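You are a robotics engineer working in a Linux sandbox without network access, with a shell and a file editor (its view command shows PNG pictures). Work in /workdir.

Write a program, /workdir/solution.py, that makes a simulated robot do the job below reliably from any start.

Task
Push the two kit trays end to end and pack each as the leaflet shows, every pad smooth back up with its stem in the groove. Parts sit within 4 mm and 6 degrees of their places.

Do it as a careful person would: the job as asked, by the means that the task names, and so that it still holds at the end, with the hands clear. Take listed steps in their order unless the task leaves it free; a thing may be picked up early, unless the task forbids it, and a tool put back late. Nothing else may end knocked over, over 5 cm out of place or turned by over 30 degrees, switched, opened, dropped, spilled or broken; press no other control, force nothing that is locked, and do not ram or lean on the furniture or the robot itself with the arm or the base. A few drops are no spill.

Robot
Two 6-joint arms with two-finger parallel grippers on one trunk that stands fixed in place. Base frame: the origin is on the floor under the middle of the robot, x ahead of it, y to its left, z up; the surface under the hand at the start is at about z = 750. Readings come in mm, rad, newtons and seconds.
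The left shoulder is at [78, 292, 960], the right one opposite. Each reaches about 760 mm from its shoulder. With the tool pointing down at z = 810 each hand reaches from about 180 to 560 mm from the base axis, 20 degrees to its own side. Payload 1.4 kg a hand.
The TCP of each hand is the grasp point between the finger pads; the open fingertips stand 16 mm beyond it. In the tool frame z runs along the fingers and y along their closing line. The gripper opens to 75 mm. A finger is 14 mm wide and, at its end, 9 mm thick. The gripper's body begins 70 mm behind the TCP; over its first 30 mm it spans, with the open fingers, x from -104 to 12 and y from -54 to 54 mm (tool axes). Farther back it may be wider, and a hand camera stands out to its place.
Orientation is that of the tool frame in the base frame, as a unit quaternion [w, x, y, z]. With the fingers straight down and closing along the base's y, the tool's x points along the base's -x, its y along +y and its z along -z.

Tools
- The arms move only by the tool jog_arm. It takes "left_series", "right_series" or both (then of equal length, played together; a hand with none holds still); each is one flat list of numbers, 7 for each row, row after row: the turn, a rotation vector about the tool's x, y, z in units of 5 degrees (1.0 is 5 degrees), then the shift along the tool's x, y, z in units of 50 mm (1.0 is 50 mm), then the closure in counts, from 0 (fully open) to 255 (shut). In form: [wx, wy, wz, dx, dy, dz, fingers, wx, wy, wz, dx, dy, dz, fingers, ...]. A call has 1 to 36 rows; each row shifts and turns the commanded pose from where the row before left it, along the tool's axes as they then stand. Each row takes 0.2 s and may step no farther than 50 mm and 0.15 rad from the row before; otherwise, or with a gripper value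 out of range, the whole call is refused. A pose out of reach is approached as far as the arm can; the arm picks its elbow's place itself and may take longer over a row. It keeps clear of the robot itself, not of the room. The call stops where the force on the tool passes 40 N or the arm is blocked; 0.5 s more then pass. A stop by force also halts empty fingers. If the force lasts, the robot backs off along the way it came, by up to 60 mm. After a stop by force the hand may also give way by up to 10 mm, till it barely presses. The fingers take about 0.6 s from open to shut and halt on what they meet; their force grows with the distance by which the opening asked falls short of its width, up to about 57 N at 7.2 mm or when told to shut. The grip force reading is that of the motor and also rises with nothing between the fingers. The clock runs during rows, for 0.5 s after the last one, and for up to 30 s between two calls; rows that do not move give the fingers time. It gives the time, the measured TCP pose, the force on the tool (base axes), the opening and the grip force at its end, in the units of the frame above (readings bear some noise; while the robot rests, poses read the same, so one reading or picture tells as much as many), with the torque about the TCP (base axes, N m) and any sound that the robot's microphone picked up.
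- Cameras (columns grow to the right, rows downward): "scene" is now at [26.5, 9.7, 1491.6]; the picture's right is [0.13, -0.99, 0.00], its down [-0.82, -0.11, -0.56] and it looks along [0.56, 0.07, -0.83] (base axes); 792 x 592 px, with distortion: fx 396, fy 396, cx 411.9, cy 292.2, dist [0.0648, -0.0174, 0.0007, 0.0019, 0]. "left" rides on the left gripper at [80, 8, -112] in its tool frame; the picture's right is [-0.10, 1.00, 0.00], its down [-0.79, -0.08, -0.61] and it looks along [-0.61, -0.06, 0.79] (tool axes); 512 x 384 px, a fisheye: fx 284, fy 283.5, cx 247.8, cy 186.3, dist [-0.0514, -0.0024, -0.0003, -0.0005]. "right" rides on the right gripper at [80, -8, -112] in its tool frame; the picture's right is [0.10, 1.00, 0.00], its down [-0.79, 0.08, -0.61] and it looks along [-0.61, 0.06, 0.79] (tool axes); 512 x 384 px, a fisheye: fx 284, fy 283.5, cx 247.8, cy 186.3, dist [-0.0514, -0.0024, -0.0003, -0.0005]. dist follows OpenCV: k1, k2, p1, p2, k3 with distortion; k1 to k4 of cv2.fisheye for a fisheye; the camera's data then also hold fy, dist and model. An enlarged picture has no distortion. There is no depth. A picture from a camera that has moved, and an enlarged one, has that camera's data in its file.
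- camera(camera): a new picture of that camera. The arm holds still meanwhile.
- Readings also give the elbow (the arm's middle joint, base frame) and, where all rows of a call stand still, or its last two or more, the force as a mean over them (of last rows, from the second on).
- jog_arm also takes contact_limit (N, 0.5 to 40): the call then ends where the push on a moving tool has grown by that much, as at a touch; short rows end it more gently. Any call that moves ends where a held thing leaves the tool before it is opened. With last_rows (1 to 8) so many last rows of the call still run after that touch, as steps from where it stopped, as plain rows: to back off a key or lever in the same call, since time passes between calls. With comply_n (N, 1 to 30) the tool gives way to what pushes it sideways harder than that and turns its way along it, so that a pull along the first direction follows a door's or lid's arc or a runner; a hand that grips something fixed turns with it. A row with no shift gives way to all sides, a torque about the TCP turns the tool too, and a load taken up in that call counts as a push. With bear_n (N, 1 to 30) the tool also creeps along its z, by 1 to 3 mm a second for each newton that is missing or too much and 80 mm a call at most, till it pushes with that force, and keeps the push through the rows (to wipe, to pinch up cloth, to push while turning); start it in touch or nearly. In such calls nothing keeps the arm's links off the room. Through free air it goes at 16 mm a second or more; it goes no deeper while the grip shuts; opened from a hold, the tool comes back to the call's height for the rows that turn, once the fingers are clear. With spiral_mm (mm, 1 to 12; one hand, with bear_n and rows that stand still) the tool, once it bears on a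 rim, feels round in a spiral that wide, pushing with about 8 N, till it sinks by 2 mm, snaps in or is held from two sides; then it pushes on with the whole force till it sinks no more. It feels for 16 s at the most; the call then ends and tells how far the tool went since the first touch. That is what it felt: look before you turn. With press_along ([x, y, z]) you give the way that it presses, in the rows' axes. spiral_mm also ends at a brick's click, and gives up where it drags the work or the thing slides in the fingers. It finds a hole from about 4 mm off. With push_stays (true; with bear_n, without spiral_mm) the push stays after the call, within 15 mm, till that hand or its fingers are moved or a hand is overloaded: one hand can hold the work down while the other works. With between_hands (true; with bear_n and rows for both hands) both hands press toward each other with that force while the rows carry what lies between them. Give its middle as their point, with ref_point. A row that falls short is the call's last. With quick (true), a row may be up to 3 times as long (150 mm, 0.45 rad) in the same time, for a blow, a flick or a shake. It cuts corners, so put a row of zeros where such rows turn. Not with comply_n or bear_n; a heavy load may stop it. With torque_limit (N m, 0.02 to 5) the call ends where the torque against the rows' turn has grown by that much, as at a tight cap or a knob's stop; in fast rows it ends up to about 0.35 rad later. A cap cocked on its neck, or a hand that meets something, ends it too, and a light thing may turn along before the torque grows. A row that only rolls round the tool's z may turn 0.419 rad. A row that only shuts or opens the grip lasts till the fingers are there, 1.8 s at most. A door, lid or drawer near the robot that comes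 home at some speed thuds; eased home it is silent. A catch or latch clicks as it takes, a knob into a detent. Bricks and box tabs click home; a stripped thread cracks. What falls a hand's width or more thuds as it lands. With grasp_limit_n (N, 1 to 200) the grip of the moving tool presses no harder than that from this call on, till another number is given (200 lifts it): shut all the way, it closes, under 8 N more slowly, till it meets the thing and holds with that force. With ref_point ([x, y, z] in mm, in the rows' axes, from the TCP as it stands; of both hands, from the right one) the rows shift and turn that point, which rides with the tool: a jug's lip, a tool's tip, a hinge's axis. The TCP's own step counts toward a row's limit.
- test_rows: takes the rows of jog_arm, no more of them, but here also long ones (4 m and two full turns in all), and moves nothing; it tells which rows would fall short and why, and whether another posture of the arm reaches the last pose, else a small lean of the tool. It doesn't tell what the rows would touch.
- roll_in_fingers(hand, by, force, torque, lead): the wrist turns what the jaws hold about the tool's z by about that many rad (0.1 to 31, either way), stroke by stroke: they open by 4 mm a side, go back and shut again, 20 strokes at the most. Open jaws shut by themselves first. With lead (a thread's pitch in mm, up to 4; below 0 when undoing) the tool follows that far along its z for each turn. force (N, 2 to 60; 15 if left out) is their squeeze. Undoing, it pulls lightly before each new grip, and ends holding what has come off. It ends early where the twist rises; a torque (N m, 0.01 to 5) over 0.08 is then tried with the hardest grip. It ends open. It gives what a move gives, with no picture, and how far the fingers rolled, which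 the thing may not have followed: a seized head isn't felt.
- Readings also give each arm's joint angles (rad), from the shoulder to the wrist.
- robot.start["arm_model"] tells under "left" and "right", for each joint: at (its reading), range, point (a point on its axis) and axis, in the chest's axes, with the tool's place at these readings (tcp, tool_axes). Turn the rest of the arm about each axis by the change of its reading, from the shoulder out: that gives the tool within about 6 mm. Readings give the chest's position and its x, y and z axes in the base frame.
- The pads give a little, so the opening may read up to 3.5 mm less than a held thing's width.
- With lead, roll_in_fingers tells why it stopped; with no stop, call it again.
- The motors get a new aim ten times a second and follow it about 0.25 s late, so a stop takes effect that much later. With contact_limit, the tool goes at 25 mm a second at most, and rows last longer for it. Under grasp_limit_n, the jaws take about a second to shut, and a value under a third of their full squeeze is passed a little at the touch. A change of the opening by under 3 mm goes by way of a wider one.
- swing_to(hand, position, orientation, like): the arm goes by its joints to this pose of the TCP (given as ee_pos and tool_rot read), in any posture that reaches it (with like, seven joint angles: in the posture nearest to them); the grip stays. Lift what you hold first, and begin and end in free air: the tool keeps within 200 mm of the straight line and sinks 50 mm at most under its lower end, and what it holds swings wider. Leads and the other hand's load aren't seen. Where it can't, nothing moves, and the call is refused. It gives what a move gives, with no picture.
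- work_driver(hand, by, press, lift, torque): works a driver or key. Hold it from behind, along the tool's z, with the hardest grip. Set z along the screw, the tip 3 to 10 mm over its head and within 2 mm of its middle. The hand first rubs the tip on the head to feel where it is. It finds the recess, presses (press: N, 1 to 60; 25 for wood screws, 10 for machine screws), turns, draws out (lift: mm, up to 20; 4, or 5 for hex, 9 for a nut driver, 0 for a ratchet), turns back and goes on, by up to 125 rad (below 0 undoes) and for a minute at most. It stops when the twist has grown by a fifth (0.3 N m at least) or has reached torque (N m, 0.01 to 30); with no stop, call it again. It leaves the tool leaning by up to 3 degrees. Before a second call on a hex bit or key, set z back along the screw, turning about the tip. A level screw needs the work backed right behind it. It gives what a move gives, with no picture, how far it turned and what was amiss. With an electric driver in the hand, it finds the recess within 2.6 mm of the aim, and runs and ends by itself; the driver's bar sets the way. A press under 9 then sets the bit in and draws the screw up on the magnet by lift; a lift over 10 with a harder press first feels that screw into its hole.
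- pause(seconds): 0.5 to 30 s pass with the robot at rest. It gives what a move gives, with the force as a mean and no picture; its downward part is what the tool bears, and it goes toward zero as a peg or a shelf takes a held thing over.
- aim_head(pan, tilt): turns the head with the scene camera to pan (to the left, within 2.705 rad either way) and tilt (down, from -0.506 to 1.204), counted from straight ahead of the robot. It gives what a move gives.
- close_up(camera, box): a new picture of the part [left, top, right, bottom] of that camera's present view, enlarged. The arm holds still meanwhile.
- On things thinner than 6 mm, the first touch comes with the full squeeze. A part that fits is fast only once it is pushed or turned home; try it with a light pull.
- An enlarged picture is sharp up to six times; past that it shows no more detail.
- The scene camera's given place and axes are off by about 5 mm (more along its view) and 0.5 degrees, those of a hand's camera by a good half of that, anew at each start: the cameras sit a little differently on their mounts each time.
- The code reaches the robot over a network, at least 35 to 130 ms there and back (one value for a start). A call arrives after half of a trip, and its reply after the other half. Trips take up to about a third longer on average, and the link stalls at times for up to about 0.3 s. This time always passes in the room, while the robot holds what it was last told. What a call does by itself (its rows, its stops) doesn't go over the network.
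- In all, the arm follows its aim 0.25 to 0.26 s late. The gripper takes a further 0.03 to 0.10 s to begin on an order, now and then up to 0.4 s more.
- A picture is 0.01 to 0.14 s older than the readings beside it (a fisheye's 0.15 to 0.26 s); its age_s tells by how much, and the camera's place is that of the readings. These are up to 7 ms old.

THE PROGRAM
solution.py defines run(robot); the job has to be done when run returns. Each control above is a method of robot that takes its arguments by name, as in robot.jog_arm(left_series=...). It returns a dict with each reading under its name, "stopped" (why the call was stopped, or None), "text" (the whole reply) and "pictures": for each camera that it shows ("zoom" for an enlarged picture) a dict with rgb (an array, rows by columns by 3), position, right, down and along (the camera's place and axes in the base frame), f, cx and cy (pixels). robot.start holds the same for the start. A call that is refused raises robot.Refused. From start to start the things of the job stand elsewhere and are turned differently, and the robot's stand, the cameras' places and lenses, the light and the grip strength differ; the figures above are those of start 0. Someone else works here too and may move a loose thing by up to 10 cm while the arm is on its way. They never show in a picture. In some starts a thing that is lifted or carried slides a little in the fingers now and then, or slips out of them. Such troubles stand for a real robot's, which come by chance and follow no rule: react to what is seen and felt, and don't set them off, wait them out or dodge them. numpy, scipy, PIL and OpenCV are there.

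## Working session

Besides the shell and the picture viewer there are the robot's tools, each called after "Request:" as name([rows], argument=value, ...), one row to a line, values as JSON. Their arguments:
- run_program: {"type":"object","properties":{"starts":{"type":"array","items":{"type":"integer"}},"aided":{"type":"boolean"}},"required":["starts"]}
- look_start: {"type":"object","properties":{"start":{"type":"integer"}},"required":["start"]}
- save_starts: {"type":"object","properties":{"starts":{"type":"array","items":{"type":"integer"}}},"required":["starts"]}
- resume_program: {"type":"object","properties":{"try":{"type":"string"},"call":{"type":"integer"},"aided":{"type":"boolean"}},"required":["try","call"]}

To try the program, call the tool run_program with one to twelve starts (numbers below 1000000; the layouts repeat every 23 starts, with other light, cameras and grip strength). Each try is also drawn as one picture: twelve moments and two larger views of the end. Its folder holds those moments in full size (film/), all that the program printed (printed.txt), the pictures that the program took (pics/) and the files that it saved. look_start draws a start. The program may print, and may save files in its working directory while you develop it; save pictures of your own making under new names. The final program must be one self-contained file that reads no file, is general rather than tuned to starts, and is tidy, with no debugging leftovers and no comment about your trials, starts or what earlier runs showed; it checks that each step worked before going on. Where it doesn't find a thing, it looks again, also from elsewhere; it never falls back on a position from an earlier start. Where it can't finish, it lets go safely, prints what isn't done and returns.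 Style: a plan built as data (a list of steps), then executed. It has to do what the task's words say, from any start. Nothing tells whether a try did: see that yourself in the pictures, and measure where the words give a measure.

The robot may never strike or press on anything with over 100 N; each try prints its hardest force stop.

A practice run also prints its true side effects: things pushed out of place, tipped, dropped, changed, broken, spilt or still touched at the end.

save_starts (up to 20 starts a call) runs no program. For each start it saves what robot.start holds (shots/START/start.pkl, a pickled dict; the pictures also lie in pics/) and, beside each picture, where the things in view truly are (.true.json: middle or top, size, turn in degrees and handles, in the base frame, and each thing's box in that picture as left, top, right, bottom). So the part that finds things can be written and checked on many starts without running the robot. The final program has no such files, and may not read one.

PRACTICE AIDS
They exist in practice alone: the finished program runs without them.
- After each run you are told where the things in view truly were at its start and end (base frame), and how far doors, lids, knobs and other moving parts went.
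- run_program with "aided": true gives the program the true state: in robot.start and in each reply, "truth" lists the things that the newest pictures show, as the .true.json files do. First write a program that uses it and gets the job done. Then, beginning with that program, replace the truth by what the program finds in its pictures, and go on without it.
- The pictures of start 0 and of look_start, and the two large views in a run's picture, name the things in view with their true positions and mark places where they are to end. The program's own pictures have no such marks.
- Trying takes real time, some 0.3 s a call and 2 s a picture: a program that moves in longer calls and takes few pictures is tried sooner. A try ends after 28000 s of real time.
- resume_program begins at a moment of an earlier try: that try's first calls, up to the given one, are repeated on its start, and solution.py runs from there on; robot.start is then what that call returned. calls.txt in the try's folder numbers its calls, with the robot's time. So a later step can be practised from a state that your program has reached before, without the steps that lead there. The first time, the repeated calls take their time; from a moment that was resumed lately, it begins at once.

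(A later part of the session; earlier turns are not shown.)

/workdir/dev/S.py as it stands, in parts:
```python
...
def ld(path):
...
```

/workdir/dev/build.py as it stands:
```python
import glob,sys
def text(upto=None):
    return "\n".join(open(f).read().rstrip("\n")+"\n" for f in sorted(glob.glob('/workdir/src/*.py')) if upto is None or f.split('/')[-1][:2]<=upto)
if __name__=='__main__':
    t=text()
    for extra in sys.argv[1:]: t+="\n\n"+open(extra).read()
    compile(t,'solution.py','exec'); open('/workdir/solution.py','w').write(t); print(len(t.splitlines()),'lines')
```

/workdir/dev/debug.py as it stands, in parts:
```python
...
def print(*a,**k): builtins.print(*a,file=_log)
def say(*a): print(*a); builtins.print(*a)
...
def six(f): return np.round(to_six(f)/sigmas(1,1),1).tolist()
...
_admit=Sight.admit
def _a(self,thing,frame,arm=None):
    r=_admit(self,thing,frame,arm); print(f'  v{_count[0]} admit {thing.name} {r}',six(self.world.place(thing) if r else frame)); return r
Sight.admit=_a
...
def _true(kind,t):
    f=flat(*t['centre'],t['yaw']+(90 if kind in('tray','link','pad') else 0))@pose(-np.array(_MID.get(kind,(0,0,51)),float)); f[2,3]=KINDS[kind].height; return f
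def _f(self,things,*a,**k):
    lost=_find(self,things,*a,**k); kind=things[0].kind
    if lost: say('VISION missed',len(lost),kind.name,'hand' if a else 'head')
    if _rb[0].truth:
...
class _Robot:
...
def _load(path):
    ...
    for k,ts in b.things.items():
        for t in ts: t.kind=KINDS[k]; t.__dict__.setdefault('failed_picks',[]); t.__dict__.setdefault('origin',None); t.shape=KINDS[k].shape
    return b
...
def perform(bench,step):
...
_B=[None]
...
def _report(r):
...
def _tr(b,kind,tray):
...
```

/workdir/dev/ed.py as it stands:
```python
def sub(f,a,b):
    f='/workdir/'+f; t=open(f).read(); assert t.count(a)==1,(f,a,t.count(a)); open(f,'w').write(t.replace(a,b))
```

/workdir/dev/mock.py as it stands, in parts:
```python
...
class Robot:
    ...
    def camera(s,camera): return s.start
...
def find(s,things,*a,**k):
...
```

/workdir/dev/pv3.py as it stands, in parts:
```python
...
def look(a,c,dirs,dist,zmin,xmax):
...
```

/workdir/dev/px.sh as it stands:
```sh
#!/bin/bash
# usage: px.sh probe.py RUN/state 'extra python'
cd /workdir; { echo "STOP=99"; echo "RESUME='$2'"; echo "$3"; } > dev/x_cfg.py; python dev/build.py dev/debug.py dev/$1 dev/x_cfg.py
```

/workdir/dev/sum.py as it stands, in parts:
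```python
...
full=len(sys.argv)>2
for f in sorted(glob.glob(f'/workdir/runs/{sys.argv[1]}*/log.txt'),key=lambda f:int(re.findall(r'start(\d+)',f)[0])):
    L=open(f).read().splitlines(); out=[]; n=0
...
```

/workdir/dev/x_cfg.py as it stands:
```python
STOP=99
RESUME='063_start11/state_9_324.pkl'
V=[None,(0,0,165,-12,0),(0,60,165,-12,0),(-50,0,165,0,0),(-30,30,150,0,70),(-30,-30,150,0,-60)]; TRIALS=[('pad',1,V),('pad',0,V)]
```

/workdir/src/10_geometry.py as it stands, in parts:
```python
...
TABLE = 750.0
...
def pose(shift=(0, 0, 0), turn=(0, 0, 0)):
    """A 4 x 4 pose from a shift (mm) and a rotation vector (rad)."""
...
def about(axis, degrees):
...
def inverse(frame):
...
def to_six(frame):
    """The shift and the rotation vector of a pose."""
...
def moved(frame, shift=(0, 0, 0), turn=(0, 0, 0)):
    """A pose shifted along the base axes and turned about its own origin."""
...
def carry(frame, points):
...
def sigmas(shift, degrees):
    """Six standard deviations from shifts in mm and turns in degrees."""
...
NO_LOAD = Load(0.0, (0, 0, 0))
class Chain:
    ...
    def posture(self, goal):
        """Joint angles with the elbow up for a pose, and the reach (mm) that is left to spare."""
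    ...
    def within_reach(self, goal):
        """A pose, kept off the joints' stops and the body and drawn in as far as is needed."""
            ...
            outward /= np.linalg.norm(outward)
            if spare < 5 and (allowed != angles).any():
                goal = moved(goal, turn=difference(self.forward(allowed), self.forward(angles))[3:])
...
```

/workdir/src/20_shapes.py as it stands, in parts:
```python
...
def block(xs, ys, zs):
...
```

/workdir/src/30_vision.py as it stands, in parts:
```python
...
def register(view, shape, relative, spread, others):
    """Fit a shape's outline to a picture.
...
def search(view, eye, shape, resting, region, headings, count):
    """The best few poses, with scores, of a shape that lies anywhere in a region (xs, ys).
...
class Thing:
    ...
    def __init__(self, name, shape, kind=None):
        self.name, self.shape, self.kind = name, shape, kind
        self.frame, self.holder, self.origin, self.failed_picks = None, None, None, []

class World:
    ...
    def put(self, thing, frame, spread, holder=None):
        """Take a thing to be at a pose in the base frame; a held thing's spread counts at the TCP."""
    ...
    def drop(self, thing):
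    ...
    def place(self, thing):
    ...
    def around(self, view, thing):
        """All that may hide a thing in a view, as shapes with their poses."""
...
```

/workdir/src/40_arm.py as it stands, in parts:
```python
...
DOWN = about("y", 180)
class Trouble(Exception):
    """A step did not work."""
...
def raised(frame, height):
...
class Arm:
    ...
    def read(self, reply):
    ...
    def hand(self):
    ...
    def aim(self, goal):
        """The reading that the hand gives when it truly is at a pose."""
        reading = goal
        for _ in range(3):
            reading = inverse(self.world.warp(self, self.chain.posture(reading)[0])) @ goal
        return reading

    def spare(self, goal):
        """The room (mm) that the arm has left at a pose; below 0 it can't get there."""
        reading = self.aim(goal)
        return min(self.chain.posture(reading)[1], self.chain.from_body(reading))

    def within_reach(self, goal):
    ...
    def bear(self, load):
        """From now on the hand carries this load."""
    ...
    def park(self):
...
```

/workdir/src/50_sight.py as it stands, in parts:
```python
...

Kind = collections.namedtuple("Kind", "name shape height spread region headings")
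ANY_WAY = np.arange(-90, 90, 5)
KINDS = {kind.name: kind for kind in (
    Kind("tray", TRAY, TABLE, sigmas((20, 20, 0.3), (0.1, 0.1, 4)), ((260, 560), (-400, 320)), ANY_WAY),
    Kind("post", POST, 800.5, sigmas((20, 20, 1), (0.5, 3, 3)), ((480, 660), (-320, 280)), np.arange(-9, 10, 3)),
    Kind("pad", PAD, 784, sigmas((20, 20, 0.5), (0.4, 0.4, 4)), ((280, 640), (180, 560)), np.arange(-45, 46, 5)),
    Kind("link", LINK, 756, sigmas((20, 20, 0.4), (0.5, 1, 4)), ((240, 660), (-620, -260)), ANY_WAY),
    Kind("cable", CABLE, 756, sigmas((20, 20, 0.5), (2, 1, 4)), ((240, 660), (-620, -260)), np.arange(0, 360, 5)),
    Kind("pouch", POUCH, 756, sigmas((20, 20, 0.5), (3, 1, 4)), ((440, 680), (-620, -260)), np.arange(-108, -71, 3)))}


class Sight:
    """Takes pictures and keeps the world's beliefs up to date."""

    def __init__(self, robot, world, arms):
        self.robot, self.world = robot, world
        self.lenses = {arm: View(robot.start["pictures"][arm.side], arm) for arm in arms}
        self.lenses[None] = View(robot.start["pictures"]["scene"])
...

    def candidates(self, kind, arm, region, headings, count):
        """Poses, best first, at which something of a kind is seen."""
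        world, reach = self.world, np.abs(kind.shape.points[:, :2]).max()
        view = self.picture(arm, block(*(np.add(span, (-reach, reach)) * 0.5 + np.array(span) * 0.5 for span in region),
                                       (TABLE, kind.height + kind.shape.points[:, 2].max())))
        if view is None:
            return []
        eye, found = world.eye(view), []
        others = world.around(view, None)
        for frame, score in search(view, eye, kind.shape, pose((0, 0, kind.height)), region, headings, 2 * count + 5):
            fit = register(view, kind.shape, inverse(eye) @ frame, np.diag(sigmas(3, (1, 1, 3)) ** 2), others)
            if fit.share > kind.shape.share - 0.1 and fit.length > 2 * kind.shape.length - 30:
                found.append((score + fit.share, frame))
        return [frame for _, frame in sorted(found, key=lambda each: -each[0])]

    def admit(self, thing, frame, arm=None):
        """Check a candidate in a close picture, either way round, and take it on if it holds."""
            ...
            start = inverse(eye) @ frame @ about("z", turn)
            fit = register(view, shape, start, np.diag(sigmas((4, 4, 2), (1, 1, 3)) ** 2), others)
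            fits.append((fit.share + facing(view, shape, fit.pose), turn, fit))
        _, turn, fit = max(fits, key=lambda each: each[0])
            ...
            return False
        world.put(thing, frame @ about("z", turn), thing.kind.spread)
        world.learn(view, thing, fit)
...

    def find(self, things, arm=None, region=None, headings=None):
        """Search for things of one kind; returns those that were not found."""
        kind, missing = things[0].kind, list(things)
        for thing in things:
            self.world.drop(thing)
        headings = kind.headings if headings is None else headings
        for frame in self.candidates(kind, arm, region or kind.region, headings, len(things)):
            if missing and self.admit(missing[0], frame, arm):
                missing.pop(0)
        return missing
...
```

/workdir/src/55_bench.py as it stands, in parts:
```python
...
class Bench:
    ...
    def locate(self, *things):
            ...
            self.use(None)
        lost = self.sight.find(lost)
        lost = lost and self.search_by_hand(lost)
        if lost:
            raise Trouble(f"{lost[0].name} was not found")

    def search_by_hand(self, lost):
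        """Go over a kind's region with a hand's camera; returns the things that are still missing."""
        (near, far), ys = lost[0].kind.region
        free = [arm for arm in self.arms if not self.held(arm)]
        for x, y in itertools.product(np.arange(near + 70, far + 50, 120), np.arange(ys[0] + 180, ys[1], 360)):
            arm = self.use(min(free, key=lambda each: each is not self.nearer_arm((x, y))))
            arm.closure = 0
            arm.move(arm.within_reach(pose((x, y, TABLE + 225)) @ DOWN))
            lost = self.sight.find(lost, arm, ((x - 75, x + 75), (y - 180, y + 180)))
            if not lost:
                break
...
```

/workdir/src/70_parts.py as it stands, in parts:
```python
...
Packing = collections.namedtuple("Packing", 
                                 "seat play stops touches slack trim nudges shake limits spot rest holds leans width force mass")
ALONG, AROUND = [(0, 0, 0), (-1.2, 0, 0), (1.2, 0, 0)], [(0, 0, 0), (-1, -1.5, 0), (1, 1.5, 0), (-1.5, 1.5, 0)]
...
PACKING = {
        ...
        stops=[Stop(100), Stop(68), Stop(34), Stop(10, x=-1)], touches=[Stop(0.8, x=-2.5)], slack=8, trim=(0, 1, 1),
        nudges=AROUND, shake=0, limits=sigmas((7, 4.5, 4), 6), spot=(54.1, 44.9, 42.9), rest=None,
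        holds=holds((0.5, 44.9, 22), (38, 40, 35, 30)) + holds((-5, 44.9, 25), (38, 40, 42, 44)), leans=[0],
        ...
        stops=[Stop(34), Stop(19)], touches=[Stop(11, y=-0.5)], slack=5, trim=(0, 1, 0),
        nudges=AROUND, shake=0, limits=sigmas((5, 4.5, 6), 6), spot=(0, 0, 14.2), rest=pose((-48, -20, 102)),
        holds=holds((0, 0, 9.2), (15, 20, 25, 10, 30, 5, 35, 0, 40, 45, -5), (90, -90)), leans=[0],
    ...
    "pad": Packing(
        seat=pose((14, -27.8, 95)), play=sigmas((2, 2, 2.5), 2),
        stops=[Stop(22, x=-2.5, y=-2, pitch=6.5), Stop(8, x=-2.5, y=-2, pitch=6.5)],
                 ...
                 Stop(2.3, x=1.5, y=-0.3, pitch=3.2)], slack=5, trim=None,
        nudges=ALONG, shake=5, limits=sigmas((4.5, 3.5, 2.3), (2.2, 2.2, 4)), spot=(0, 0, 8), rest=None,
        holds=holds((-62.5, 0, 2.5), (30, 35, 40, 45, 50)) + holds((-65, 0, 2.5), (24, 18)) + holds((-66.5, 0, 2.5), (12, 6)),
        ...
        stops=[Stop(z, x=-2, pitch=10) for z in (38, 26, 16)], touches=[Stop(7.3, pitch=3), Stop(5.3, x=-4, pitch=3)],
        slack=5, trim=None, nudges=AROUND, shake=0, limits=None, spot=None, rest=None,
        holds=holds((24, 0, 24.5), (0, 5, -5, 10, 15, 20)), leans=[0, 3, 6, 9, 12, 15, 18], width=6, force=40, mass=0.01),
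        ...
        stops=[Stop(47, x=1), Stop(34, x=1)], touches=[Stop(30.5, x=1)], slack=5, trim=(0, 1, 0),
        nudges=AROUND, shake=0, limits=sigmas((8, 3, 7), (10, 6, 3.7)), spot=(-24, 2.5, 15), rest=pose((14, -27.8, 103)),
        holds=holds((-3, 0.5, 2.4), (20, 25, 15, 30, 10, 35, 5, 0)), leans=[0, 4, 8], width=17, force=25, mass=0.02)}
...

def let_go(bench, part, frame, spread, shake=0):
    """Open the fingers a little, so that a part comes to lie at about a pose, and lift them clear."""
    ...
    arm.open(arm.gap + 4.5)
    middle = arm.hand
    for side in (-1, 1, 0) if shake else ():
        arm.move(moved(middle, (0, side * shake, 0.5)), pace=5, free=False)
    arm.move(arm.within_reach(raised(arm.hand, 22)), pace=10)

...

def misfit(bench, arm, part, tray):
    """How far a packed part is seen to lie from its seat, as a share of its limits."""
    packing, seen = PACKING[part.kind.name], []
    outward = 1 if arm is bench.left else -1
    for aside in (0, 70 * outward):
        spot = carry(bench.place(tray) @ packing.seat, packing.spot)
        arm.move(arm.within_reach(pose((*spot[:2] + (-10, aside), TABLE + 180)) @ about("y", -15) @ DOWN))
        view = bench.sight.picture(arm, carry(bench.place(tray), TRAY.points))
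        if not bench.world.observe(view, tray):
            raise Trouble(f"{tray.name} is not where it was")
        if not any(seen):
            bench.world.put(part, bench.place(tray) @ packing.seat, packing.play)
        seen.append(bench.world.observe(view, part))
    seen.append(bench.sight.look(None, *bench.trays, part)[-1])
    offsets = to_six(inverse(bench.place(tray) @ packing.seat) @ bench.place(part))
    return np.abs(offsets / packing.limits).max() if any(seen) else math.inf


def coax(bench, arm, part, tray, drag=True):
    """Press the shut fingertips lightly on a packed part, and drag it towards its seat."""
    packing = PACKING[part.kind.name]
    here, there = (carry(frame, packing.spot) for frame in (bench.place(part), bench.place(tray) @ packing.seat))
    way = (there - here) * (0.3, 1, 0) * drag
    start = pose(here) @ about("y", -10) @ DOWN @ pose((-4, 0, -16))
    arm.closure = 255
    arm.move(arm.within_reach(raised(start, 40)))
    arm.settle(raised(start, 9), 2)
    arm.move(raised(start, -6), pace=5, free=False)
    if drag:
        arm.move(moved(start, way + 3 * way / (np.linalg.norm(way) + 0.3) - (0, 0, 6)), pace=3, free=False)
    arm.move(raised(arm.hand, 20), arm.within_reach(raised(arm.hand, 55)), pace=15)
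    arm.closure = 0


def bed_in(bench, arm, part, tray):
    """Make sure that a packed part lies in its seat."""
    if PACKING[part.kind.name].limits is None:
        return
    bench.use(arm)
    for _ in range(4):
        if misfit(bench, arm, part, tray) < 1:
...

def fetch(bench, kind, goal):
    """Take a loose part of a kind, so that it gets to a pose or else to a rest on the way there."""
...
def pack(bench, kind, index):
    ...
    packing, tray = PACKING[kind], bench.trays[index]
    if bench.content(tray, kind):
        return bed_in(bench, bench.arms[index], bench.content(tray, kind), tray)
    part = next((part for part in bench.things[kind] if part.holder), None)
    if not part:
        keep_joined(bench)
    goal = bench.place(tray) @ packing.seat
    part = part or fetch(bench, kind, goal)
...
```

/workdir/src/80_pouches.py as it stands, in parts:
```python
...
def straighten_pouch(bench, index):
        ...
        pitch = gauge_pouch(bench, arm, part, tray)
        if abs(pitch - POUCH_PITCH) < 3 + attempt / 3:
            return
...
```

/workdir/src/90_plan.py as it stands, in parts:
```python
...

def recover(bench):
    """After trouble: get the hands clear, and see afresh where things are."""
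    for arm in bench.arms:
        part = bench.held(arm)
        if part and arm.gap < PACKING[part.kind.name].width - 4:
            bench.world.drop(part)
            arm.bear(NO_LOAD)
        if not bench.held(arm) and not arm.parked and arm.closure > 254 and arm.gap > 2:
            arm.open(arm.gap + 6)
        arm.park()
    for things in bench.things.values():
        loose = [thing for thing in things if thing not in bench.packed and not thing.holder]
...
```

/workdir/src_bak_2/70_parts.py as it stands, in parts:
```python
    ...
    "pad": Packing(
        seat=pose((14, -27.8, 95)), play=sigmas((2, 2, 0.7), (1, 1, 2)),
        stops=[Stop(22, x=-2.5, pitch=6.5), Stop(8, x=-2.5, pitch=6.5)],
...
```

```bash
cd /workdir/dev; python - <<'E'
from ed import sub
import re
P='src/70_parts.py'
t=open('/workdir/'+P).read()
a=t.index('def misfit('); b=t.index('def fetch(')
t=t[:a]+'''def misfit(bench, arm, part, tray):
    """How far a packed part is seen to lie from its seat, as a share of its limits."""
    packing = PACKING[part.kind.name]
    x, y, _ = carry(bench.place(tray) @ packing.seat, packing.spot)
    arm.move(arm.within_reach(pose((x - 15, y, TABLE + 180)) @ about("y", -10) @ DOWN))
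    bench.expect(arm, tray)
    bench.world.put(part, bench.place(tray) @ packing.seat, packing.play)
    seen = bench.sight.look(arm, part)[0], bench.sight.look(None, *bench.trays, part)[-1]
    offsets = to_six(inverse(bench.place(tray) @ packing.seat) @ bench.place(part))
    return np.abs(offsets / packing.limits).max() if any(seen) else math.inf


def coax(bench, arm, part, drag):
    """Press the shut fingertips lightly on a packed part, and drag it along the tray by some mm."""
    spot = carry(bench.place(part), PACKING[part.kind.name].spot)
    start = pose(spot) @ about("y", -10) @ DOWN @ pose((-3, 0, -16))
    arm.closure = 255
    arm.move(arm.within_reach(raised(start, 40)))
    arm.work_to(raised(start, 12), 2)
    arm.move(raised(start, -6), pace=5, free=False)
    if drag:
        arm.move(moved(start, (0, drag + math.copysign(4, drag), -6)), pace=3, free=False)
    arm.move(raised(arm.hand, 20), arm.within_reach(raised(arm.hand, 55)), pace=15)
    arm.closure = 0


def bed_in(bench, arm, part, tray):
    """See that a packed part lies in its seat, and help it there if it doesn't."""
    packing = PACKING[part.kind.name]
    if packing.tamp:
        bench.expect(arm, tray)
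        coax(bench, arm, part, 0)
    for attempt in range(4):
        if misfit(bench, arm, part, tray) < 1:
            return
        here, there = (carry(frame, packing.spot)[1] for frame in (bench.place(part), bench.place(tray) @ packing.seat))
        if attempt < 3:
            coax(bench, arm, part, there - here if abs(there - here) > 0.1 else packing.blind_drag)
    print(f"{part.name} is not seen to lie exactly in its place")


'''+t[b:]
open('/workdir/'+P,'w').write(t)
sub(P,'''    middle = arm.hand
    for side in (-1, 1, 0) if shake else ():
        arm.move(moved(middle, (0, side * shake, 0.5)), pace=5, free=False)
''','''    if shake:
        shake_home(arm)
''')
sub(P,'def let_go(bench, part, frame, spread, shake=0):','''def shake_home(arm):
    """Wag the opened fingers, until they no longer find a part standing up between them."""
    middle, gap = raised(arm.hand, 0.5), arm.gap
    for reach in (5, 7, 9):
        for side in (-1, 1, 0):
            arm.move(moved(middle, (0, side * reach, 0)), pace=5, free=False)
        arm.open(0)
        home = arm.gap < 3
        arm.open(gap)
        if home:
            break


def let_go(bench, part, frame, spread, shake=False):''')
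sub(P,'nudges shake limits spot rest','nudges shake tamp limits spot blind_drag rest')
sub(P,'nudges=AROUND, shake=0, limits=sigmas((7, 4.5, 4), 6), spot=(54.1, 44.9, 42.9),','nudges=AROUND, shake=False, tamp=True, limits=sigmas((8, 5, 5), 9), spot=(54.1, 44.9, 42.9), blind_drag=0,')
sub(P,'nudges=AROUND, shake=0, limits=sigmas((5, 4.5, 6), 6), spot=(0, 0, 14.2),','nudges=AROUND, shake=False, tamp=False, limits=sigmas((5, 4.5, 6), 6), spot=(0, 0, 14.2), blind_drag=-1,\n       ')
sub(P,'play=sigmas((2, 2, 2.5), 2),','play=sigmas((2, 2, 0.7), (1, 1, 2)),')
sub(P,'nudges=ALONG, shake=5, limits=sigmas((4.5, 3.5, 2.3), (2.2, 2.2, 4)), spot=(0, 0, 8),','nudges=ALONG, shake=True, tamp=False, limits=sigmas((5, 3.5, 3), 4), spot=(0, 0, 8), blind_drag=-1,')
sub(P,'shake=0, limits=None, spot=None,','shake=False, tamp=False, limits=None, spot=None, blind_drag=0,')
sub(P,'nudges=AROUND, shake=0, limits=sigmas((8, 3, 7), (10, 6, 3.7)), spot=(-24, 2.5, 15),','nudges=AROUND, shake=False, tamp=False, limits=sigmas((8, 3, 7), (10, 6, 3.7)), spot=(-24, 2.5, 15), blind_drag=6,\n       ')
sub(P,'''        return bed_in(bench, bench.arms[index], bench.content(tray, kind), tray)
''','''        return
''')
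sub(P,'''    bed_in(bench, arm, part, tray)''','''    if packing.limits is not None:
        bed_in(bench, arm, part, tray)''')
E
cat > x_mend.py <<'E'
def _run2(robot):
    r=_rb[0]=_Robot(robot); b=_B[0]=_load('/workdir/runs/'+RESUME); r.camera(camera='scene')
    for kind,index,side,n in TRIALS:
        arm,tray=b.use(b.arms[side]),b.trays[index]; part=b.content(tray,kind); P=PACKING[kind]
        try:
            arm.closure=0
            for i in range(n+1):
                o=misfit(b,arm,part,tray); say(kind,index,'%.2f'%o,six(inverse(b.place(tray)@PACKING[kind].seat)@b.place(part)),_tr(b,kind,tray),_tr(b,'pouch',tray),_tr(b,'post',tray),'tray',np.array(six(b.place(tray)))[[0,1,5]])
                here, there = (carry(frame, P.spot)[1] for frame in (b.place(part), b.place(tray) @ P.seat))
                if i<n: d=there - here if abs(there - here) > 0.1 else P.blind_drag; say('drag %.1f'%d); coax(b,arm,part,d)
        except Trouble as e: say(e)
    b.use(None)
E
cd ..; ls runs/063_start13/state_1[45]* runs/063_start7/state_1[45]*; python dev/sum.py 063 full | grep "^13 \|^7 " | tr '|' '\n' | grep cab
```

```text
runs/063_start13/state_14_615.pkl
runs/063_start13/state_15_644.pkl
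runs/063_start7/state_14_520.pkl
runs/063_start7/state_15_554.pkl
cab 0,-3,0 y4 e34
cab 2,0,0 y1 e33 long
cab 0,0,1 y1 e34
cab -2,-6,5 y7 e44 long 11:122
```

```bash
cd /workdir; dev/px.sh x_mend.py 063_start13/state_15_644.pkl "TRIALS=[('cable',1,1,4),('cable',0,0,1),('post',0,0,0)]"
```

```text
2071 lines
```

Request:
resume_program(try="063_start13", call=644, aided=true)

```text
start 13: the program ran to its end; ended at 870 s after 65 calls; force stops 0; side effects: none; picture: runs/068_start13/film.png
truly, at the start (base frame, mm): kit post middle [618.0, 49.0, 804.0], turned 0.0 degrees; kit link arm middle [370.0, -494.0, 764.0], turned -83.0 degrees; kit charging pad middle [447.0, 323.0, 788.0], turned -93.0 degrees; kit screw pouch middle [574.0, -477.0, 771.0], turned -85.0 degrees; kit cable bundle middle [467.0, -486.0, 764.0], turned -87.0 degrees; kit tray middle [450.0, -257.0, 801.0], turned -92.0 degrees; kit post middle [618.0, -196.0, 804.0], turned 0.0 degrees; kit link arm middle [417.0, -490.0, 764.0], turned -86.0 degrees; kit charging pad middle [592.0, 309.0, 788.0], turned -98.0 degrees; kit screw pouch middle [624.0, -472.0, 771.0], turned -85.0 degrees; kit cable bundle middle [523.0, -481.0, 764.0], turned -84.0 degrees; kit tray middle [438.0, 80.0, 801.0], turned -90.0 degrees; small parts board middle [489.0, -484.0, 759.0], turned -85.0 degrees; pad rest middle [520.0, 316.0, 767.0], turned -96.0 degrees
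truly, at the end (base frame, mm): kit post middle [434.0, 110.0, 805.0], turned -2.0 degrees; kit link arm middle [478.0, -166.0, 832.0], turned -90.0 degrees; kit charging pad middle [440.0, 82.0, 849.0], turned -92.0 degrees; kit screw pouch middle [408.0, 32.0, 835.0], turned -2.0 degrees; kit cable bundle middle [452.0, -40.0, 827.0], turned -1.0 degrees; kit tray middle [434.0, -128.0, 801.0], turned -91.0 degrees; kit post middle [432.0, -124.0, 805.0], turned -2.0 degrees; kit link arm middle [479.0, 67.0, 832.0], turned -92.0 degrees; kit charging pad middle [438.0, -156.0, 849.0], turned -92.0 degrees; kit screw pouch middle [406.0, -201.0, 835.0], turned -1.0 degrees; kit cable bundle middle [457.0, 195.0, 827.0], turned -2.0 degrees; kit tray middle [437.0, 108.0, 801.0], turned -92.0 degrees; small parts board middle [489.0, -484.0, 759.0], turned -85.0 degrees
cable 1 0.42 [3.3, 0.6, -0.3, 0.2, -0.3, -1.3] true -0,1,0 e34 y-2 true 1,1,2 e60 y0 true -1,-0,0 e95 y-1 tray [431.  107.   -2.4]
drag -1.0
cable 1 0.50 [4.0, 0.3, -0.7, 0.1, -0.2, -1.2] true 1,1,0 e34 y-1 true -0,-0,2 e63 y0 true -1,-0,0 e95 y0 tray [430.7 106.9  -2.4]
drag -0.6
cable 1 0.50 [4.0, -0.4, -0.8, 0.3, -0.4, -0.1] true 1,-0,0 e33 y0 true -0,-0,0 e63 y0 true -1,-1,0 e95 y0 tray [430.5 106.9  -2.4]
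drag 0.6
cable 1 0.56 [4.5, -0.5, -0.7, 0.7, -0.3, 0.1] true 1,1,0 e33 y0 true -0,1,0 e63 y0 true -1,-0,0 e95 y0 tray [430.3 107.   -2.4]
drag 0.9
cable 1 0.47 [3.8, -0.5, -0.5, 0.6, -0.2, 0.4] true 1,-0,0 e33 y0 true 1,-0,0 e63 y0 true -1,-0,0 e95 y0 tray [430.2 107.   -2.4]
cable 0 0.52 [2.9, -0.6, 0.4, -0.6, 0.6, 1.9] true 0,-1,1 e34 y1 true 1,3,2 e48 y0 true -0,1,0 e95 y-1 tray [ 422.7 -129.8   -1.7]
drag 1.3
cable 0 0.35 [2.8, 0.5, 0.4, -0.8, 0.4, 0.8] true 0,0,0 e33 y0 true 1,3,0 e53 y0 true -0,2,0 e95 y-1 tray [ 422.5 -129.9   -1.7]
post 0 0.30 [0.4, 1.5, -0.2, 0.1, 0.3, -0.4] true -0,2,0 e95 y-1 true 1,3,0 e53 y0 true -0,2,0 e95 y-1 tray [ 422.5 -130.1   -1.7]
```

```bash
cd /workdir/dev; python - <<'E'
from ed import sub
S='src/50_sight.py'
sub(S,'''    def candidates(self, kind, arm, region, headings, count):
        """Poses, best first, at which something of a kind is seen."""
        world, reach = self.world, np.abs(kind.shape.points[:, :2]).max()
        view = self.picture(arm, block(*(np.add(span, (-reach, reach)) * 0.5 + np.array(span) * 0.5 for span in region),
                                       (TABLE, kind.height + kind.shape.points[:, 2].max())))
        if view is None:
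            return []
        eye, found = world.eye(view), []
        others = world.around(view, None)
        for frame, score in search(view, eye, kind.shape, pose((0, 0, kind.height)), region, headings, 2 * count + 5):
            fit = register(view, kind.shape, inverse(eye) @ frame, np.diag(sigmas(3, (1, 1, 3)) ** 2), others)
            if fit.share > kind.shape.share - 0.1 and fit.length > 2 * kind.shape.length - 30:
                found.append((score + fit.share, frame))
''','''    def candidates(self, kind, arm, count):
        """Poses, best first, at which something of a kind is seen."""
        world, shape, margin = self.world, kind.shape, np.abs(kind.shape.points[:, :2]).max() / 2
        view = self.picture(arm, block(*np.add(kind.region, (-margin, margin)),
                                       (TABLE, max(kind.heights) + shape.points[:, 2].max())))
        if view is None:
            return []
        eye, others, found = world.eye(view), world.around(view, None), []
        for height in kind.heights:
            for frame, score in search(view, eye, shape, pose((0, 0, height)), kind.region, kind.headings, 2 * count + 5):
                fit = register(view, shape, inverse(eye) @ frame, np.diag(sigmas(3, (1, 1, 3)) ** 2), others)
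                if fit.share > shape.share - 0.1 and fit.length > 2 * shape.length - 30:
                    found.append((score + fit.share, frame))
''')
sub(S,'"name shape height spread region headings"','"name shape heights spread region headings"')
for a,b in (('TRAY, TABLE,','TRAY, [TABLE],'),('POST, 800.5,','POST, [800.5],'),('PAD, 784,','PAD, [784],'),('LINK, 756,','LINK, [756],'),('CABLE, 756,','CABLE, [756],'),('POUCH, 756,','POUCH, [756],')): sub(S,a,b)
sub(S,'''np.arange(-108, -71, 3)))}
''','''np.arange(-108, -71, 3)))}


def fallen(kind, point):
    """How a part may lie that slipped out of the fingers over a point: on the table, a board or the trays."""
    heights = [800.5, 795] if kind.name == "post" else [TABLE + 3, TABLE + 30, TABLE + 102]
    headings = np.arange(-30, 31, 4) if kind.name == "post" else np.union1d(kind.headings, ANY_WAY)
    return kind._replace(heights=heights, spread=sigmas((20, 20, 5), 4), region=point[:2, None] + (-110, 110), headings=headings)
''')
sub(S,'def admit(self, thing, frame, arm=None):','def admit(self, thing, frame, spread, arm):')
sub(S,'''            fit = register(view, shape, start, np.diag(sigmas((4, 4, 2), (1, 1, 3)) ** 2), others)
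''','''            fit = register(view, shape, start, np.diag(np.clip(spread, sigmas(2, 1), sigmas(4, 3)) ** 2), others)
''')
sub(S,'frame @ about("z", turn), thing.kind.spread)','frame @ about("z", turn), spread)')
sub(S,'''    def find(self, things, arm=None, region=None, headings=None):
        """Search for things of one kind; returns those that were not found."""
        kind, missing = things[0].kind, list(things)
        for thing in things:
            self.world.drop(thing)
        headings = kind.headings if headings is None else headings
        for frame in self.candidates(kind, arm, region or kind.region, headings, len(things)):
            if missing and self.admit(missing[0], frame, arm):
''','''    def find(self, things, kind, arm=None):
        """Search for things that lie as a kind tells; returns those that were not found."""
        missing = list(things)
        for thing in things:
            self.world.drop(thing)
        for frame in self.candidates(kind, arm, len(things)):
            if missing and self.admit(missing[0], frame, kind.spread, arm):
''')
B='src/55_bench.py'
sub(B,'''        lost = self.sight.find(lost)
        lost = lost and self.search_by_hand(lost)
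        if lost:
            raise Trouble(f"{lost[0].name} was not found")

    def search_by_hand(self, lost):
        """Go over a kind's region with a hand's camera; returns the things that are still missing."""
        (near, far), ys = lost[0].kind.region
        free = [arm for arm in self.arms if not self.held(arm)]
        for x, y in itertools.product(np.arange(near + 70, far + 50, 120), np.arange(ys[0] + 180, ys[1], 360)):
''','''        kinds = [lost[0].kind] + [fallen(thing.kind, thing.fell_at) for thing in lost if thing.fell_at is not None]
        for seek, kind in [(self.sight.find, kind) for kind in kinds] + [(self.search_by_hand, kind) for kind in kinds[::-1]]:
            lost = lost and seek(lost, kind)
        if lost:
            raise Trouble(f"{lost[0].name} was not found")

    def search_by_hand(self, lost, kind):
        """Go over a kind's region with a hand's camera; returns the things that are still missing."""
        (near, far), ys = kind.region
        free = [arm for arm in self.arms if not self.held(arm)]
        rows = np.linspace(*ys, 2 * math.ceil((ys[1] - ys[0]) / 360) + 1)[1::2]
        for x, y in itertools.product(np.arange(near + 70, far + 50, 120), rows):
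''')
sub(B,'''            arm.move(arm.within_reach(pose((x, y, TABLE + 225)) @ DOWN))
            lost = self.sight.find(lost, arm, ((x - 75, x + 75), (y - 180, y + 180)))
''','''            arm.move(arm.within_reach(pose((x, y, TABLE + 225)) @ DOWN))
            lost = self.sight.find(lost, kind._replace(region=((x - 75, x + 75), (y - 180, y + 180))), arm)
''')
sub('src/30_vision.py','''        self.frame, self.holder, self.origin, self.failed_picks = None, None, None, []''','''        self.frame, self.holder, self.origin, self.fell_at, self.failed_picks = None, None, None, None, []''')
L='src/90_plan.py'
sub(L,'''def recover(bench):
    """After trouble: get the hands clear, and see afresh where things are."""
    for arm in bench.arms:
        part = bench.held(arm)
        if part and arm.gap < PACKING[part.kind.name].width - 4:
            bench.world.drop(part)
            arm.bear(NO_LOAD)
        if not bench.held(arm) and not arm.parked and arm.closure > 254 and arm.gap > 2:
            arm.open(arm.gap + 6)
        arm.park()
''','''def find_in_seat(bench, part):
    """A part that slipped out right over its seat may have dropped into it."""
    packing = PACKING[part.kind.name]
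    for tray in bench.trays:
        seat = bench.place(tray) @ packing.seat
        if not bench.content(tray, part.kind.name) and np.linalg.norm(seat[:2, 3] - part.fell_at[:2]) < 20:
            bench.world.put(part, seat, packing.play)
            if bench.sight.look(None, tray, part)[1] or part.kind.name == "pouch":
                bench.packed[part] = tray


def recover(bench):
    """After trouble: get the hands clear, and see afresh where things are."""
    slipped = []
    for arm in bench.arms:
        part = bench.held(arm)
        if part and arm.gap < PACKING[part.kind.name].width - 4:
            part.fell_at = bench.place(part)[:3, 3]
            bench.world.drop(part)
            arm.bear(NO_LOAD)
            slipped.append(part)
        if not bench.held(arm) and not arm.parked and arm.closure > 254 and arm.gap > 2:
            arm.open(arm.gap + 6)
        arm.park()
    for part in slipped:
        find_in_seat(bench, part)
''')
P='src/70_parts.py'
sub(P,'''    if bench.content(tray, kind):
        return
''','''    if bench.content(tray, kind):
        bed_in(bench, bench.use(bench.arms[index]), bench.content(tray, kind), tray)
        return
''')
sub(P,'''    if packing.limits is not None:
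        bed_in(bench, arm, part, tray)''','''    bed_in(bench, arm, part, tray)''')
sub(P,'''    if packing.tamp:
        bench.expect(arm, tray)
''','''    if packing.limits is None:
        return
    if packing.tamp:
        misfit(bench, arm, part, tray)
''')
sub(P,'''    if not part:
        keep_joined(bench)
''','''    if not part:
        keep_joined(bench, 2.8 if (kind, index) == ("pouch", 1) else 6)
''')
sub('src/80_pouches.py','''        if abs(pitch - POUCH_PITCH) < 3 + attempt / 3:''','''        if abs(pitch - 12.5) < 3.5 + attempt / 4:''')
D='dev/debug.py'
sub(D,'''def _a(self,thing,frame,arm=None):
    r=_admit(self,thing,frame,arm);''','''def _a(self,thing,frame,*a):
    r=_admit(self,thing,frame,*a);''')
sub(D,"f[2,3]=KINDS[kind].height;","f[2,3]=KINDS[kind].heights[0];")
sub(D,"'hand' if a else 'head')","'hand' if len(a)>1 else 'head')")
sub(D,"t.__dict__.setdefault('origin',None);","t.__dict__.setdefault('origin',None); t.__dict__.setdefault('fell_at',None);")
E
grep -n "height\b" mock.py | head -5; cd ..; ls runs/063_start22/state_[56]*; sed -n 225,238p runs/063_start22/log.txt | cut -c1-150
```

```text
15:    f=flat(*t['centre'],h)@pose(-np.array(MID[kind],float)); f[2,3]=KINDS[kind].height; return f
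runs/063_start22/state_5_180.pkl
runs/063_start22/state_6_273.pkl
  release at [-0.7, -0.1, 2.7, 0.1, 0.1, -0.1] F [2.8 1.4 3.4]
    before link true [-53. -18. 111.] belief err [ 4.3 -2.2 -0.3] yaw -90.0 tilt 1 z [102. 120.]
    after link true [-53. -18. 111.] belief err [ 5. -2. -3.] yaw -91.0 tilt 0 z [102. 119.]
  open 22: gap 21.7 force 0.0 hand moved [-0.8, -0.4, -2.3, -0.0, 0.1, -0.0]
 pick link 1 left room 18 at [377.8, -150.4, 850.3, -0.0, 0.0, -1.6] grip [-0.0, 1.9, 26.6, -23.5, -23.5, -87.8]
  v88 l link 1: True 1.00 L252 d=[-6.9, -2.6, 1.9, -1.0, 0.8, 0.2]
  v89 l link 1: True 0.99 L240 d=[-0.7, 0.1, 1.2, 0.1, -0.3, 0.1]
  settle l x2 [0.4, -0.9, -1.1, -0.3, 0.0, -0.0]
  settle l x3 [-0.2, 0.1, 2.5, 0.1, -0.0, 0.1]
  open 0: gap 17.7 force 35.4 hand moved [0.1, -0.3, 0.2, -0.1, 0.1, 0.2]
  lifted gap 17.7 F [-3.4  4.4 -1.7] lead [ 2.4  9.5 -6.2  5.1  3.2  1. ] bias [ 0.8 -3.4  1.8 -1.4 -0.5 -0.7] band [ 3.6 12.1  5.   4.5  8.1  6.1]
  STOPPED stopped in row 10 (left hand): the held thing left the tool; the commanded pose is now the measured one
  REPLY 218 stopped in row 10 (left hand) the held thing left the tool; the commanded pose is now the measured one
pack a link into the left tray: the left arm was stopped (stopped in row 10 (left hand): the held thing left the tool; the commanded pose is now the m
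```

```bash
cd /workdir; sed -i 's/KINDS\[kind\].height;/KINDS[kind].heights[0];/' dev/mock.py; cat > dev/x_fall.py <<'E'
def _run2(robot):
    r=_rb[0]=_Robot(robot); b=_B[0]=_load('/workdir/runs/'+RESUME); r.n=218
    for a in b.arms: a.read(robot.start); a.command=a.reading; a.parked=a is b.right
    a=b.left; a.closure=255; p=b.things['link'][0]
    b.world.put(p,a.hand@inverse(PACKING['link'].holds[0]),sigmas(1,1),a)
    recover(b); say(six(b.place(p)))
    for s in PLAN[5:]:
        if not perform(b,s): break
    b.use(None); _report(r)
E
dev/px.sh x_fall.py 063_start22/state_5_180.pkl "STOP=9; RETRY=True"
```

```text
2094 lines
```

Request:
resume_program(try="063_start22", call=218, aided=true)

```text
start 22: the program ran to its end; ended at 298 s after 14 calls; force stops 0; side effects: none; picture: runs/069_start22/film.png
truly, at the start (base frame, mm): kit post middle [618.0, 49.0, 804.0], turned 0.0 degrees; kit link arm middle [369.0, -471.0, 764.0], turned -87.0 degrees; kit charging pad middle [428.0, 301.0, 788.0], turned -90.0 degrees; kit screw pouch middle [574.0, -469.0, 771.0], turned -89.0 degrees; kit cable bundle middle [467.0, -470.0, 764.0], turned -91.0 degrees; kit tray middle [453.0, -230.0, 801.0], turned -80.0 degrees; kit post middle [618.0, -196.0, 804.0], turned 0.0 degrees; kit link arm middle [417.0, -470.0, 764.0], turned -90.0 degrees; kit charging pad middle [573.0, 295.0, 788.0], turned -95.0 degrees; kit screw pouch middle [624.0, -469.0, 771.0], turned -89.0 degrees; kit cable bundle middle [543.0, -493.0, 764.0], turned -90.0 degrees; kit tray middle [438.0, 80.0, 801.0], turned -90.0 degrees; small parts board middle [489.0, -470.0, 759.0], turned -89.0 degrees; pad rest middle [501.0, 298.0, 767.0], turned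 -93.0 degrees
truly, at the end (base frame, mm): kit post middle [436.0, 111.0, 805.0], turned -2.0 degrees; kit link arm middle [369.0, -471.0, 764.0], turned -87.0 degrees; kit charging pad middle [428.0, 301.0, 788.0], turned -90.0 degrees; kit screw pouch middle [574.0, -469.0, 771.0], turned -89.0 degrees; kit cable bundle middle [467.0, -470.0, 764.0], turned -91.0 degrees; kit tray middle [431.0, -128.0, 801.0], turned -91.0 degrees; kit post middle [429.0, -126.0, 805.0], turned 0.0 degrees; kit link arm middle [377.0, -148.0, 861.0], turned -91.0 degrees; kit charging pad middle [573.0, 295.0, 788.0], turned -95.0 degrees; kit screw pouch middle [624.0, -469.0, 771.0], turned -89.0 degrees; kit cable bundle middle [543.0, -493.0, 764.0], turned -90.0 degrees; kit tray middle [436.0, 108.0, 801.0], turned -92.0 degrees; post rest middle [608.0, -75.0, 775.0], turned -90.0 degrees; pad rest middle [501.0, 298.0, 767.0], turned -93.0 degrees; leaflet middle [768.0, -69.0, 1017.0], turned -89.0 degrees; small parts board middle [489.0, -470.0, 759.0], turned -89.0 degrees
VISION missed 1 link head
VISION missed 1 link head
VISION missed 1 link hand
CRASH Trouble("the left arm can't reach there")
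```

```bash
cd /workdir; grep -v "settle\|  v[0-9]* [slr] \|belief" runs/069_start22/log.txt | cut -c1-140 | head -70
```

```text
  v5 admit link 1 False [360.5, -472.7, 756.0, 0.0, 0.0, 0.0]
VISION missed 1 link head
VISION missed 1 link head
  v8 admit link 1 False [399.0, -117.0, 852.0, 0.0, 0.0, 0.0]
VISION missed 1 link hand
Traceback (most recent call last):
  File "solution.py", line 1959, in run
    try: _run2(robot)
         ~~~~~^^^^^^^
  File "solution.py", line 2086, in _run2
    recover(b); say(six(b.place(p)))
    ~~~~~~~^^^
  File "solution.py", line 1774, in recover
    bench.locate(*loose)
    ~~~~~~~~~~~~^^^^^^^^
  File "solution.py", line 1107, in locate
    lost = lost and seek(lost, kind)
                    ~~~~^^^^^^^^^^^^
  File "solution.py", line 1119, in search_by_hand
    arm.move(arm.within_reach(pose((x, y, TABLE + 225)) @ DOWN))
    ~~~~~~~~^^^^^^^^^^^^^^^^^^^^^^^^^^^^^^^^^^^^^^^^^^^^^^^^^^^^
  File "solution.py", line 856, in move
    raise Trouble(f"the {self.side} arm can't reach there")
<run_path>.Trouble: the left arm can't reach there

CRASH Trouble("the left arm can't reach there")
```

```bash
cd /workdir/dev; python - <<'E'
from ed import sub
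sub('src/40_arm.py','''        reading = self.aim(goal)
        return self.chain.within_reach(reading) @ inverse(reading) @ goal
''','''        for _ in range(3):
            reading = self.aim(goal)
            goal = self.chain.within_reach(reading) @ inverse(reading) @ goal
        return goal
''')
sub('src/50_sight.py','(-110, 110), headings','(-150, 150), headings')
E
cd ..; sed -i 's/    recover(b); say/    say(six(b.place(p))); recover(b); say/' dev/x_fall.py; dev/px.sh x_fall.py 063_start22/state_5_180.pkl "STOP=9; RETRY=True"
```

```text
2096 lines
```

Request:
resume_program(try="063_start22", call=218, aided=true)

```text
start 22: the program ran to its end; ended at 302 s after 18 calls; force stops 0; side effects: none; picture: runs/070_start22/film.png
truly, at the start (base frame, mm): kit post middle [618.0, 49.0, 804.0], turned 0.0 degrees; kit link arm middle [369.0, -471.0, 764.0], turned -87.0 degrees; kit charging pad middle [428.0, 301.0, 788.0], turned -90.0 degrees; kit screw pouch middle [574.0, -469.0, 771.0], turned -89.0 degrees; kit cable bundle middle [467.0, -470.0, 764.0], turned -91.0 degrees; kit tray middle [453.0, -230.0, 801.0], turned -80.0 degrees; kit post middle [618.0, -196.0, 804.0], turned 0.0 degrees; kit link arm middle [417.0, -470.0, 764.0], turned -90.0 degrees; kit charging pad middle [573.0, 295.0, 788.0], turned -95.0 degrees; kit screw pouch middle [624.0, -469.0, 771.0], turned -89.0 degrees; kit cable bundle middle [543.0, -493.0, 764.0], turned -90.0 degrees; kit tray middle [438.0, 80.0, 801.0], turned -90.0 degrees; small parts board middle [489.0, -470.0, 759.0], turned -89.0 degrees; pad rest middle [501.0, 298.0, 767.0], turned -93.0 degrees
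truly, at the end (base frame, mm): kit post middle [436.0, 111.0, 805.0], turned -2.0 degrees; kit link arm middle [369.0, -471.0, 764.0], turned -87.0 degrees; kit charging pad middle [428.0, 301.0, 788.0], turned -90.0 degrees; kit screw pouch middle [574.0, -469.0, 771.0], turned -89.0 degrees; kit cable bundle middle [467.0, -470.0, 764.0], turned -91.0 degrees; kit tray middle [431.0, -128.0, 801.0], turned -91.0 degrees; kit post middle [429.0, -126.0, 805.0], turned 0.0 degrees; kit link arm middle [377.0, -148.0, 861.0], turned -91.0 degrees; kit charging pad middle [573.0, 295.0, 788.0], turned -95.0 degrees; kit screw pouch middle [624.0, -469.0, 771.0], turned -89.0 degrees; kit cable bundle middle [543.0, -493.0, 764.0], turned -90.0 degrees; kit tray middle [436.0, 108.0, 801.0], turned -92.0 degrees; post rest middle [608.0, -75.0, 775.0], turned -90.0 degrees; leaflet middle [768.0, -69.0, 1017.0], turned -89.0 degrees; pad rest middle [501.0, 298.0, 767.0], turned -93.0 degrees; small parts board middle [489.0, -470.0, 759.0], turned -89.0 degrees
[477.2, 59.8, 889.4, 0.7, 23.3, 176.4]
VISION missed 1 link head
VISION missed 1 link head
VISION missed 1 link hand
VISION missed 1 link hand
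CRASH Trouble("the left arm can't reach there")
```

```bash
cd /workdir; grep -v "settle\|  v[0-9]* [slr] \|belief" runs/070_start22/log.txt | cut -c1-130 | head -75
```

```text
[477.2, 59.8, 889.4, 0.7, 23.3, 176.4]
  v5 admit link 1 False [360.5, -472.7, 756.0, 0.0, 0.0, 0.0]
  v6 admit link 1 False [338.1, -457.3, 756.0, 0.0, 0.0, 0.0]
VISION missed 1 link head
VISION missed 1 link head
VISION missed 1 link hand
  v10 admit link 1 False [550.4, -7.8, 753.0, 0.0, 0.0, 0.0]
VISION missed 1 link hand
Traceback (most recent call last):
  File "solution.py", line 1961, in run
    try: _run2(robot)
         ~~~~~^^^^^^^
  File "solution.py", line 2088, in _run2
    say(six(b.place(p))); recover(b); say(six(b.place(p)))
                          ~~~~~~~^^^
  File "solution.py", line 1776, in recover
    bench.locate(*loose)
    ~~~~~~~~~~~~^^^^^^^^
  File "solution.py", line 1109, in locate
    lost = lost and seek(lost, kind)
                    ~~~~^^^^^^^^^^^^
  File "solution.py", line 1121, in search_by_hand
    arm.move(arm.within_reach(pose((x, y, TABLE + 225)) @ DOWN))
    ~~~~~~~~^^^^^^^^^^^^^^^^^^^^^^^^^^^^^^^^^^^^^^^^^^^^^^^^^^^^
  File "solution.py", line 858, in move
    raise Trouble(f"the {self.side} arm can't reach there")
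<run_path>.Trouble: the left arm can't reach there

CRASH Trouble("the left arm can't reach there")
```

```bash
cd /workdir; cat dev/m_why2.py | head -12 | cut -c1-200; cat > dev/m_reach.py <<'E'
import sys,pickle; exec(open('/workdir/dev/m_why2.py').read().split('kind')[0].split('\nb=')[0]) if 0 else None
E
cat dev/build.py | head -20
```

```text
from S import *
b=ld(sys.argv[1]); kind=sys.argv[2]; idx=int(sys.argv[3]); P=PACKING[kind]
for ts in b.things.values():
    for t in ts: t.__dict__.setdefault('failed_picks',[]); t.shape=t.kind.shape
goal=b.place(b.trays[idx])@P.seat; print('goal',six(goal)); pts=hand_points(opening(P))
def row(part,src,goal,tag):
    for arm in b.arms:
        print(' ',tag,arm.side,' '.join(f"{min(arm.spare(raised(src@h,z)) for z in (0,20))-3:.0f}/{room_at(arm,P,goal,h):.0f}/{2*b.clearance(carry(src@h,pts),part):.0f}" for h in P.holds))
for part in b.things[kind]:
    if part in b.packed: continue
    src=b.place(part); print(part.name,six(src)); row(part,src,goal,'direct')
    if P.rest is not None:
import glob,sys
def text(upto=None):
    return "\n".join(open(f).read().rstrip("\n")+"\n" for f in sorted(glob.glob('/workdir/src/*.py')) if upto is None or f.split('/')[-1][:2]<=upto)
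if __name__=='__main__':
    t=text()
    for extra in sys.argv[1:]: t+="\n\n"+open(extra).read()
    compile(t,'solution.py','exec'); open('/workdir/solution.py','w').write(t); print(len(t.splitlines()),'lines')
```

```bash
cd /workdir/dev; cat > m_reach.py <<'E'
from S import *
b=ld('063_start22/state_5_180.pkl')
for arm in b.arms:
    bad=[]
    for x in range(250,720,60):
        for y in range(-600,601,100):
            g=arm.within_reach(pose((x,y,975))@DOWN); s=arm.spare(g)
            if s<0: bad.append((x,y,round(s),np.round(g[:3,3]).tolist(),np.round(arm.chain.posture(arm.aim(g))[0],2).tolist()))
    print(arm.side,len(bad),bad[:2],bad[-1:])
print(b.left.chain.range)
E
python m_reach.py
```

```text
right 59 [(250, 300, -45, [233.0, 245.0, 974.0], [1.2, 1.1, 0.24, 1.49, 1.57, 1.17]), (250, 400, -134, [233.0, 333.0, 974.0], [1.26, 1.16, 0.24, 1.49, 1.58, 1.23])] [(670, 600, -552, [648.0, 566.0, 975.0], [0.96, 1.31, 0.24, 1.5, 1.58, 0.93])]
left 58 [(250, -600, -339, [236.0, -542.0, 975.0], [1.29, 1.27, 0.24, 1.5, 1.56, 1.33]), (250, -500, -276, [244.0, -477.0, 975.0], [1.26, 1.24, 0.24, 1.5, 1.56, 1.31])] [(670, 600, -142, [638.0, 584.0, 975.0], [-0.45, 1.17, 0.24, 1.5, 1.56, -0.4])]
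[[-2.58  3.02]
 [-1.54  2.06]
 [ 0.03  3.05]
 [-1.54  1.54]
 [ 0.03  3.11]
 [-2.06  2.06]]
```

```bash
cd /workdir/dev; python - <<'E'
from ed import sub
sub('src/10_geometry.py','if spare < 5 and (allowed != angles).any():','if spare < 5 and np.abs(allowed - angles).max() > 0.005:')
E
python m_reach.py | head -2 | cut -c1-200; cd ..; sed -i 's/b.world.put(p,a.hand@inverse(PACKING\[.link.\].holds\[0\]),sigmas(1,1),a)/b.world.put(p,pose((430,-80,890)),sigmas(1,1),a)/' dev/x_fall.py;  dev/px.sh x_fall.py 063_start22/state_5_180.pkl "STOP=9; RETRY=True"
```

```text
right 0 [] []
left 0 [] []
2096 lines
```

Request:
resume_program(try="063_start22", call=218, aided=true)

```text
start 22: the program ran to its end; ended at 331 s after 35 calls; force stops 0; side effects: none; picture: runs/071_start22/film.png
truly, at the start (base frame, mm): kit post middle [618.0, 49.0, 804.0], turned 0.0 degrees; kit link arm middle [369.0, -471.0, 764.0], turned -87.0 degrees; kit charging pad middle [428.0, 301.0, 788.0], turned -90.0 degrees; kit screw pouch middle [574.0, -469.0, 771.0], turned -89.0 degrees; kit cable bundle middle [467.0, -470.0, 764.0], turned -91.0 degrees; kit tray middle [453.0, -230.0, 801.0], turned -80.0 degrees; kit post middle [618.0, -196.0, 804.0], turned 0.0 degrees; kit link arm middle [417.0, -470.0, 764.0], turned -90.0 degrees; kit charging pad middle [573.0, 295.0, 788.0], turned -95.0 degrees; kit screw pouch middle [624.0, -469.0, 771.0], turned -89.0 degrees; kit cable bundle middle [543.0, -493.0, 764.0], turned -90.0 degrees; kit tray middle [438.0, 80.0, 801.0], turned -90.0 degrees; small parts board middle [489.0, -470.0, 759.0], turned -89.0 degrees; pad rest middle [501.0, 298.0, 767.0], turned -93.0 degrees
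truly, at the end (base frame, mm): kit post middle [436.0, 111.0, 805.0], turned -2.0 degrees; kit link arm middle [369.0, -471.0, 764.0], turned -87.0 degrees; kit charging pad middle [428.0, 301.0, 788.0], turned -90.0 degrees; kit screw pouch middle [574.0, -469.0, 771.0], turned -89.0 degrees; kit cable bundle middle [467.0, -470.0, 764.0], turned -91.0 degrees; kit tray middle [431.0, -128.0, 801.0], turned -91.0 degrees; kit post middle [429.0, -126.0, 805.0], turned 0.0 degrees; kit link arm middle [377.0, -148.0, 861.0], turned -91.0 degrees; kit charging pad middle [573.0, 295.0, 788.0], turned -95.0 degrees; kit screw pouch middle [624.0, -469.0, 771.0], turned -89.0 degrees; kit cable bundle middle [543.0, -493.0, 764.0], turned -90.0 degrees; kit tray middle [436.0, 108.0, 801.0], turned -92.0 degrees; small parts board middle [489.0, -470.0, 759.0], turned -89.0 degrees
[430.0, -80.0, 890.0, 0.0, 0.0, 0.0]
VISION missed 1 link head
VISION missed 1 link head
VISION missed 1 link hand
VISION missed 1 link hand
VISION missed 1 link hand
VISION missed 1 link hand
VISION missed 1 link hand
VISION missed 1 link hand
VISION missed 1 link hand
CRASH Trouble('link 1 was not found')
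```

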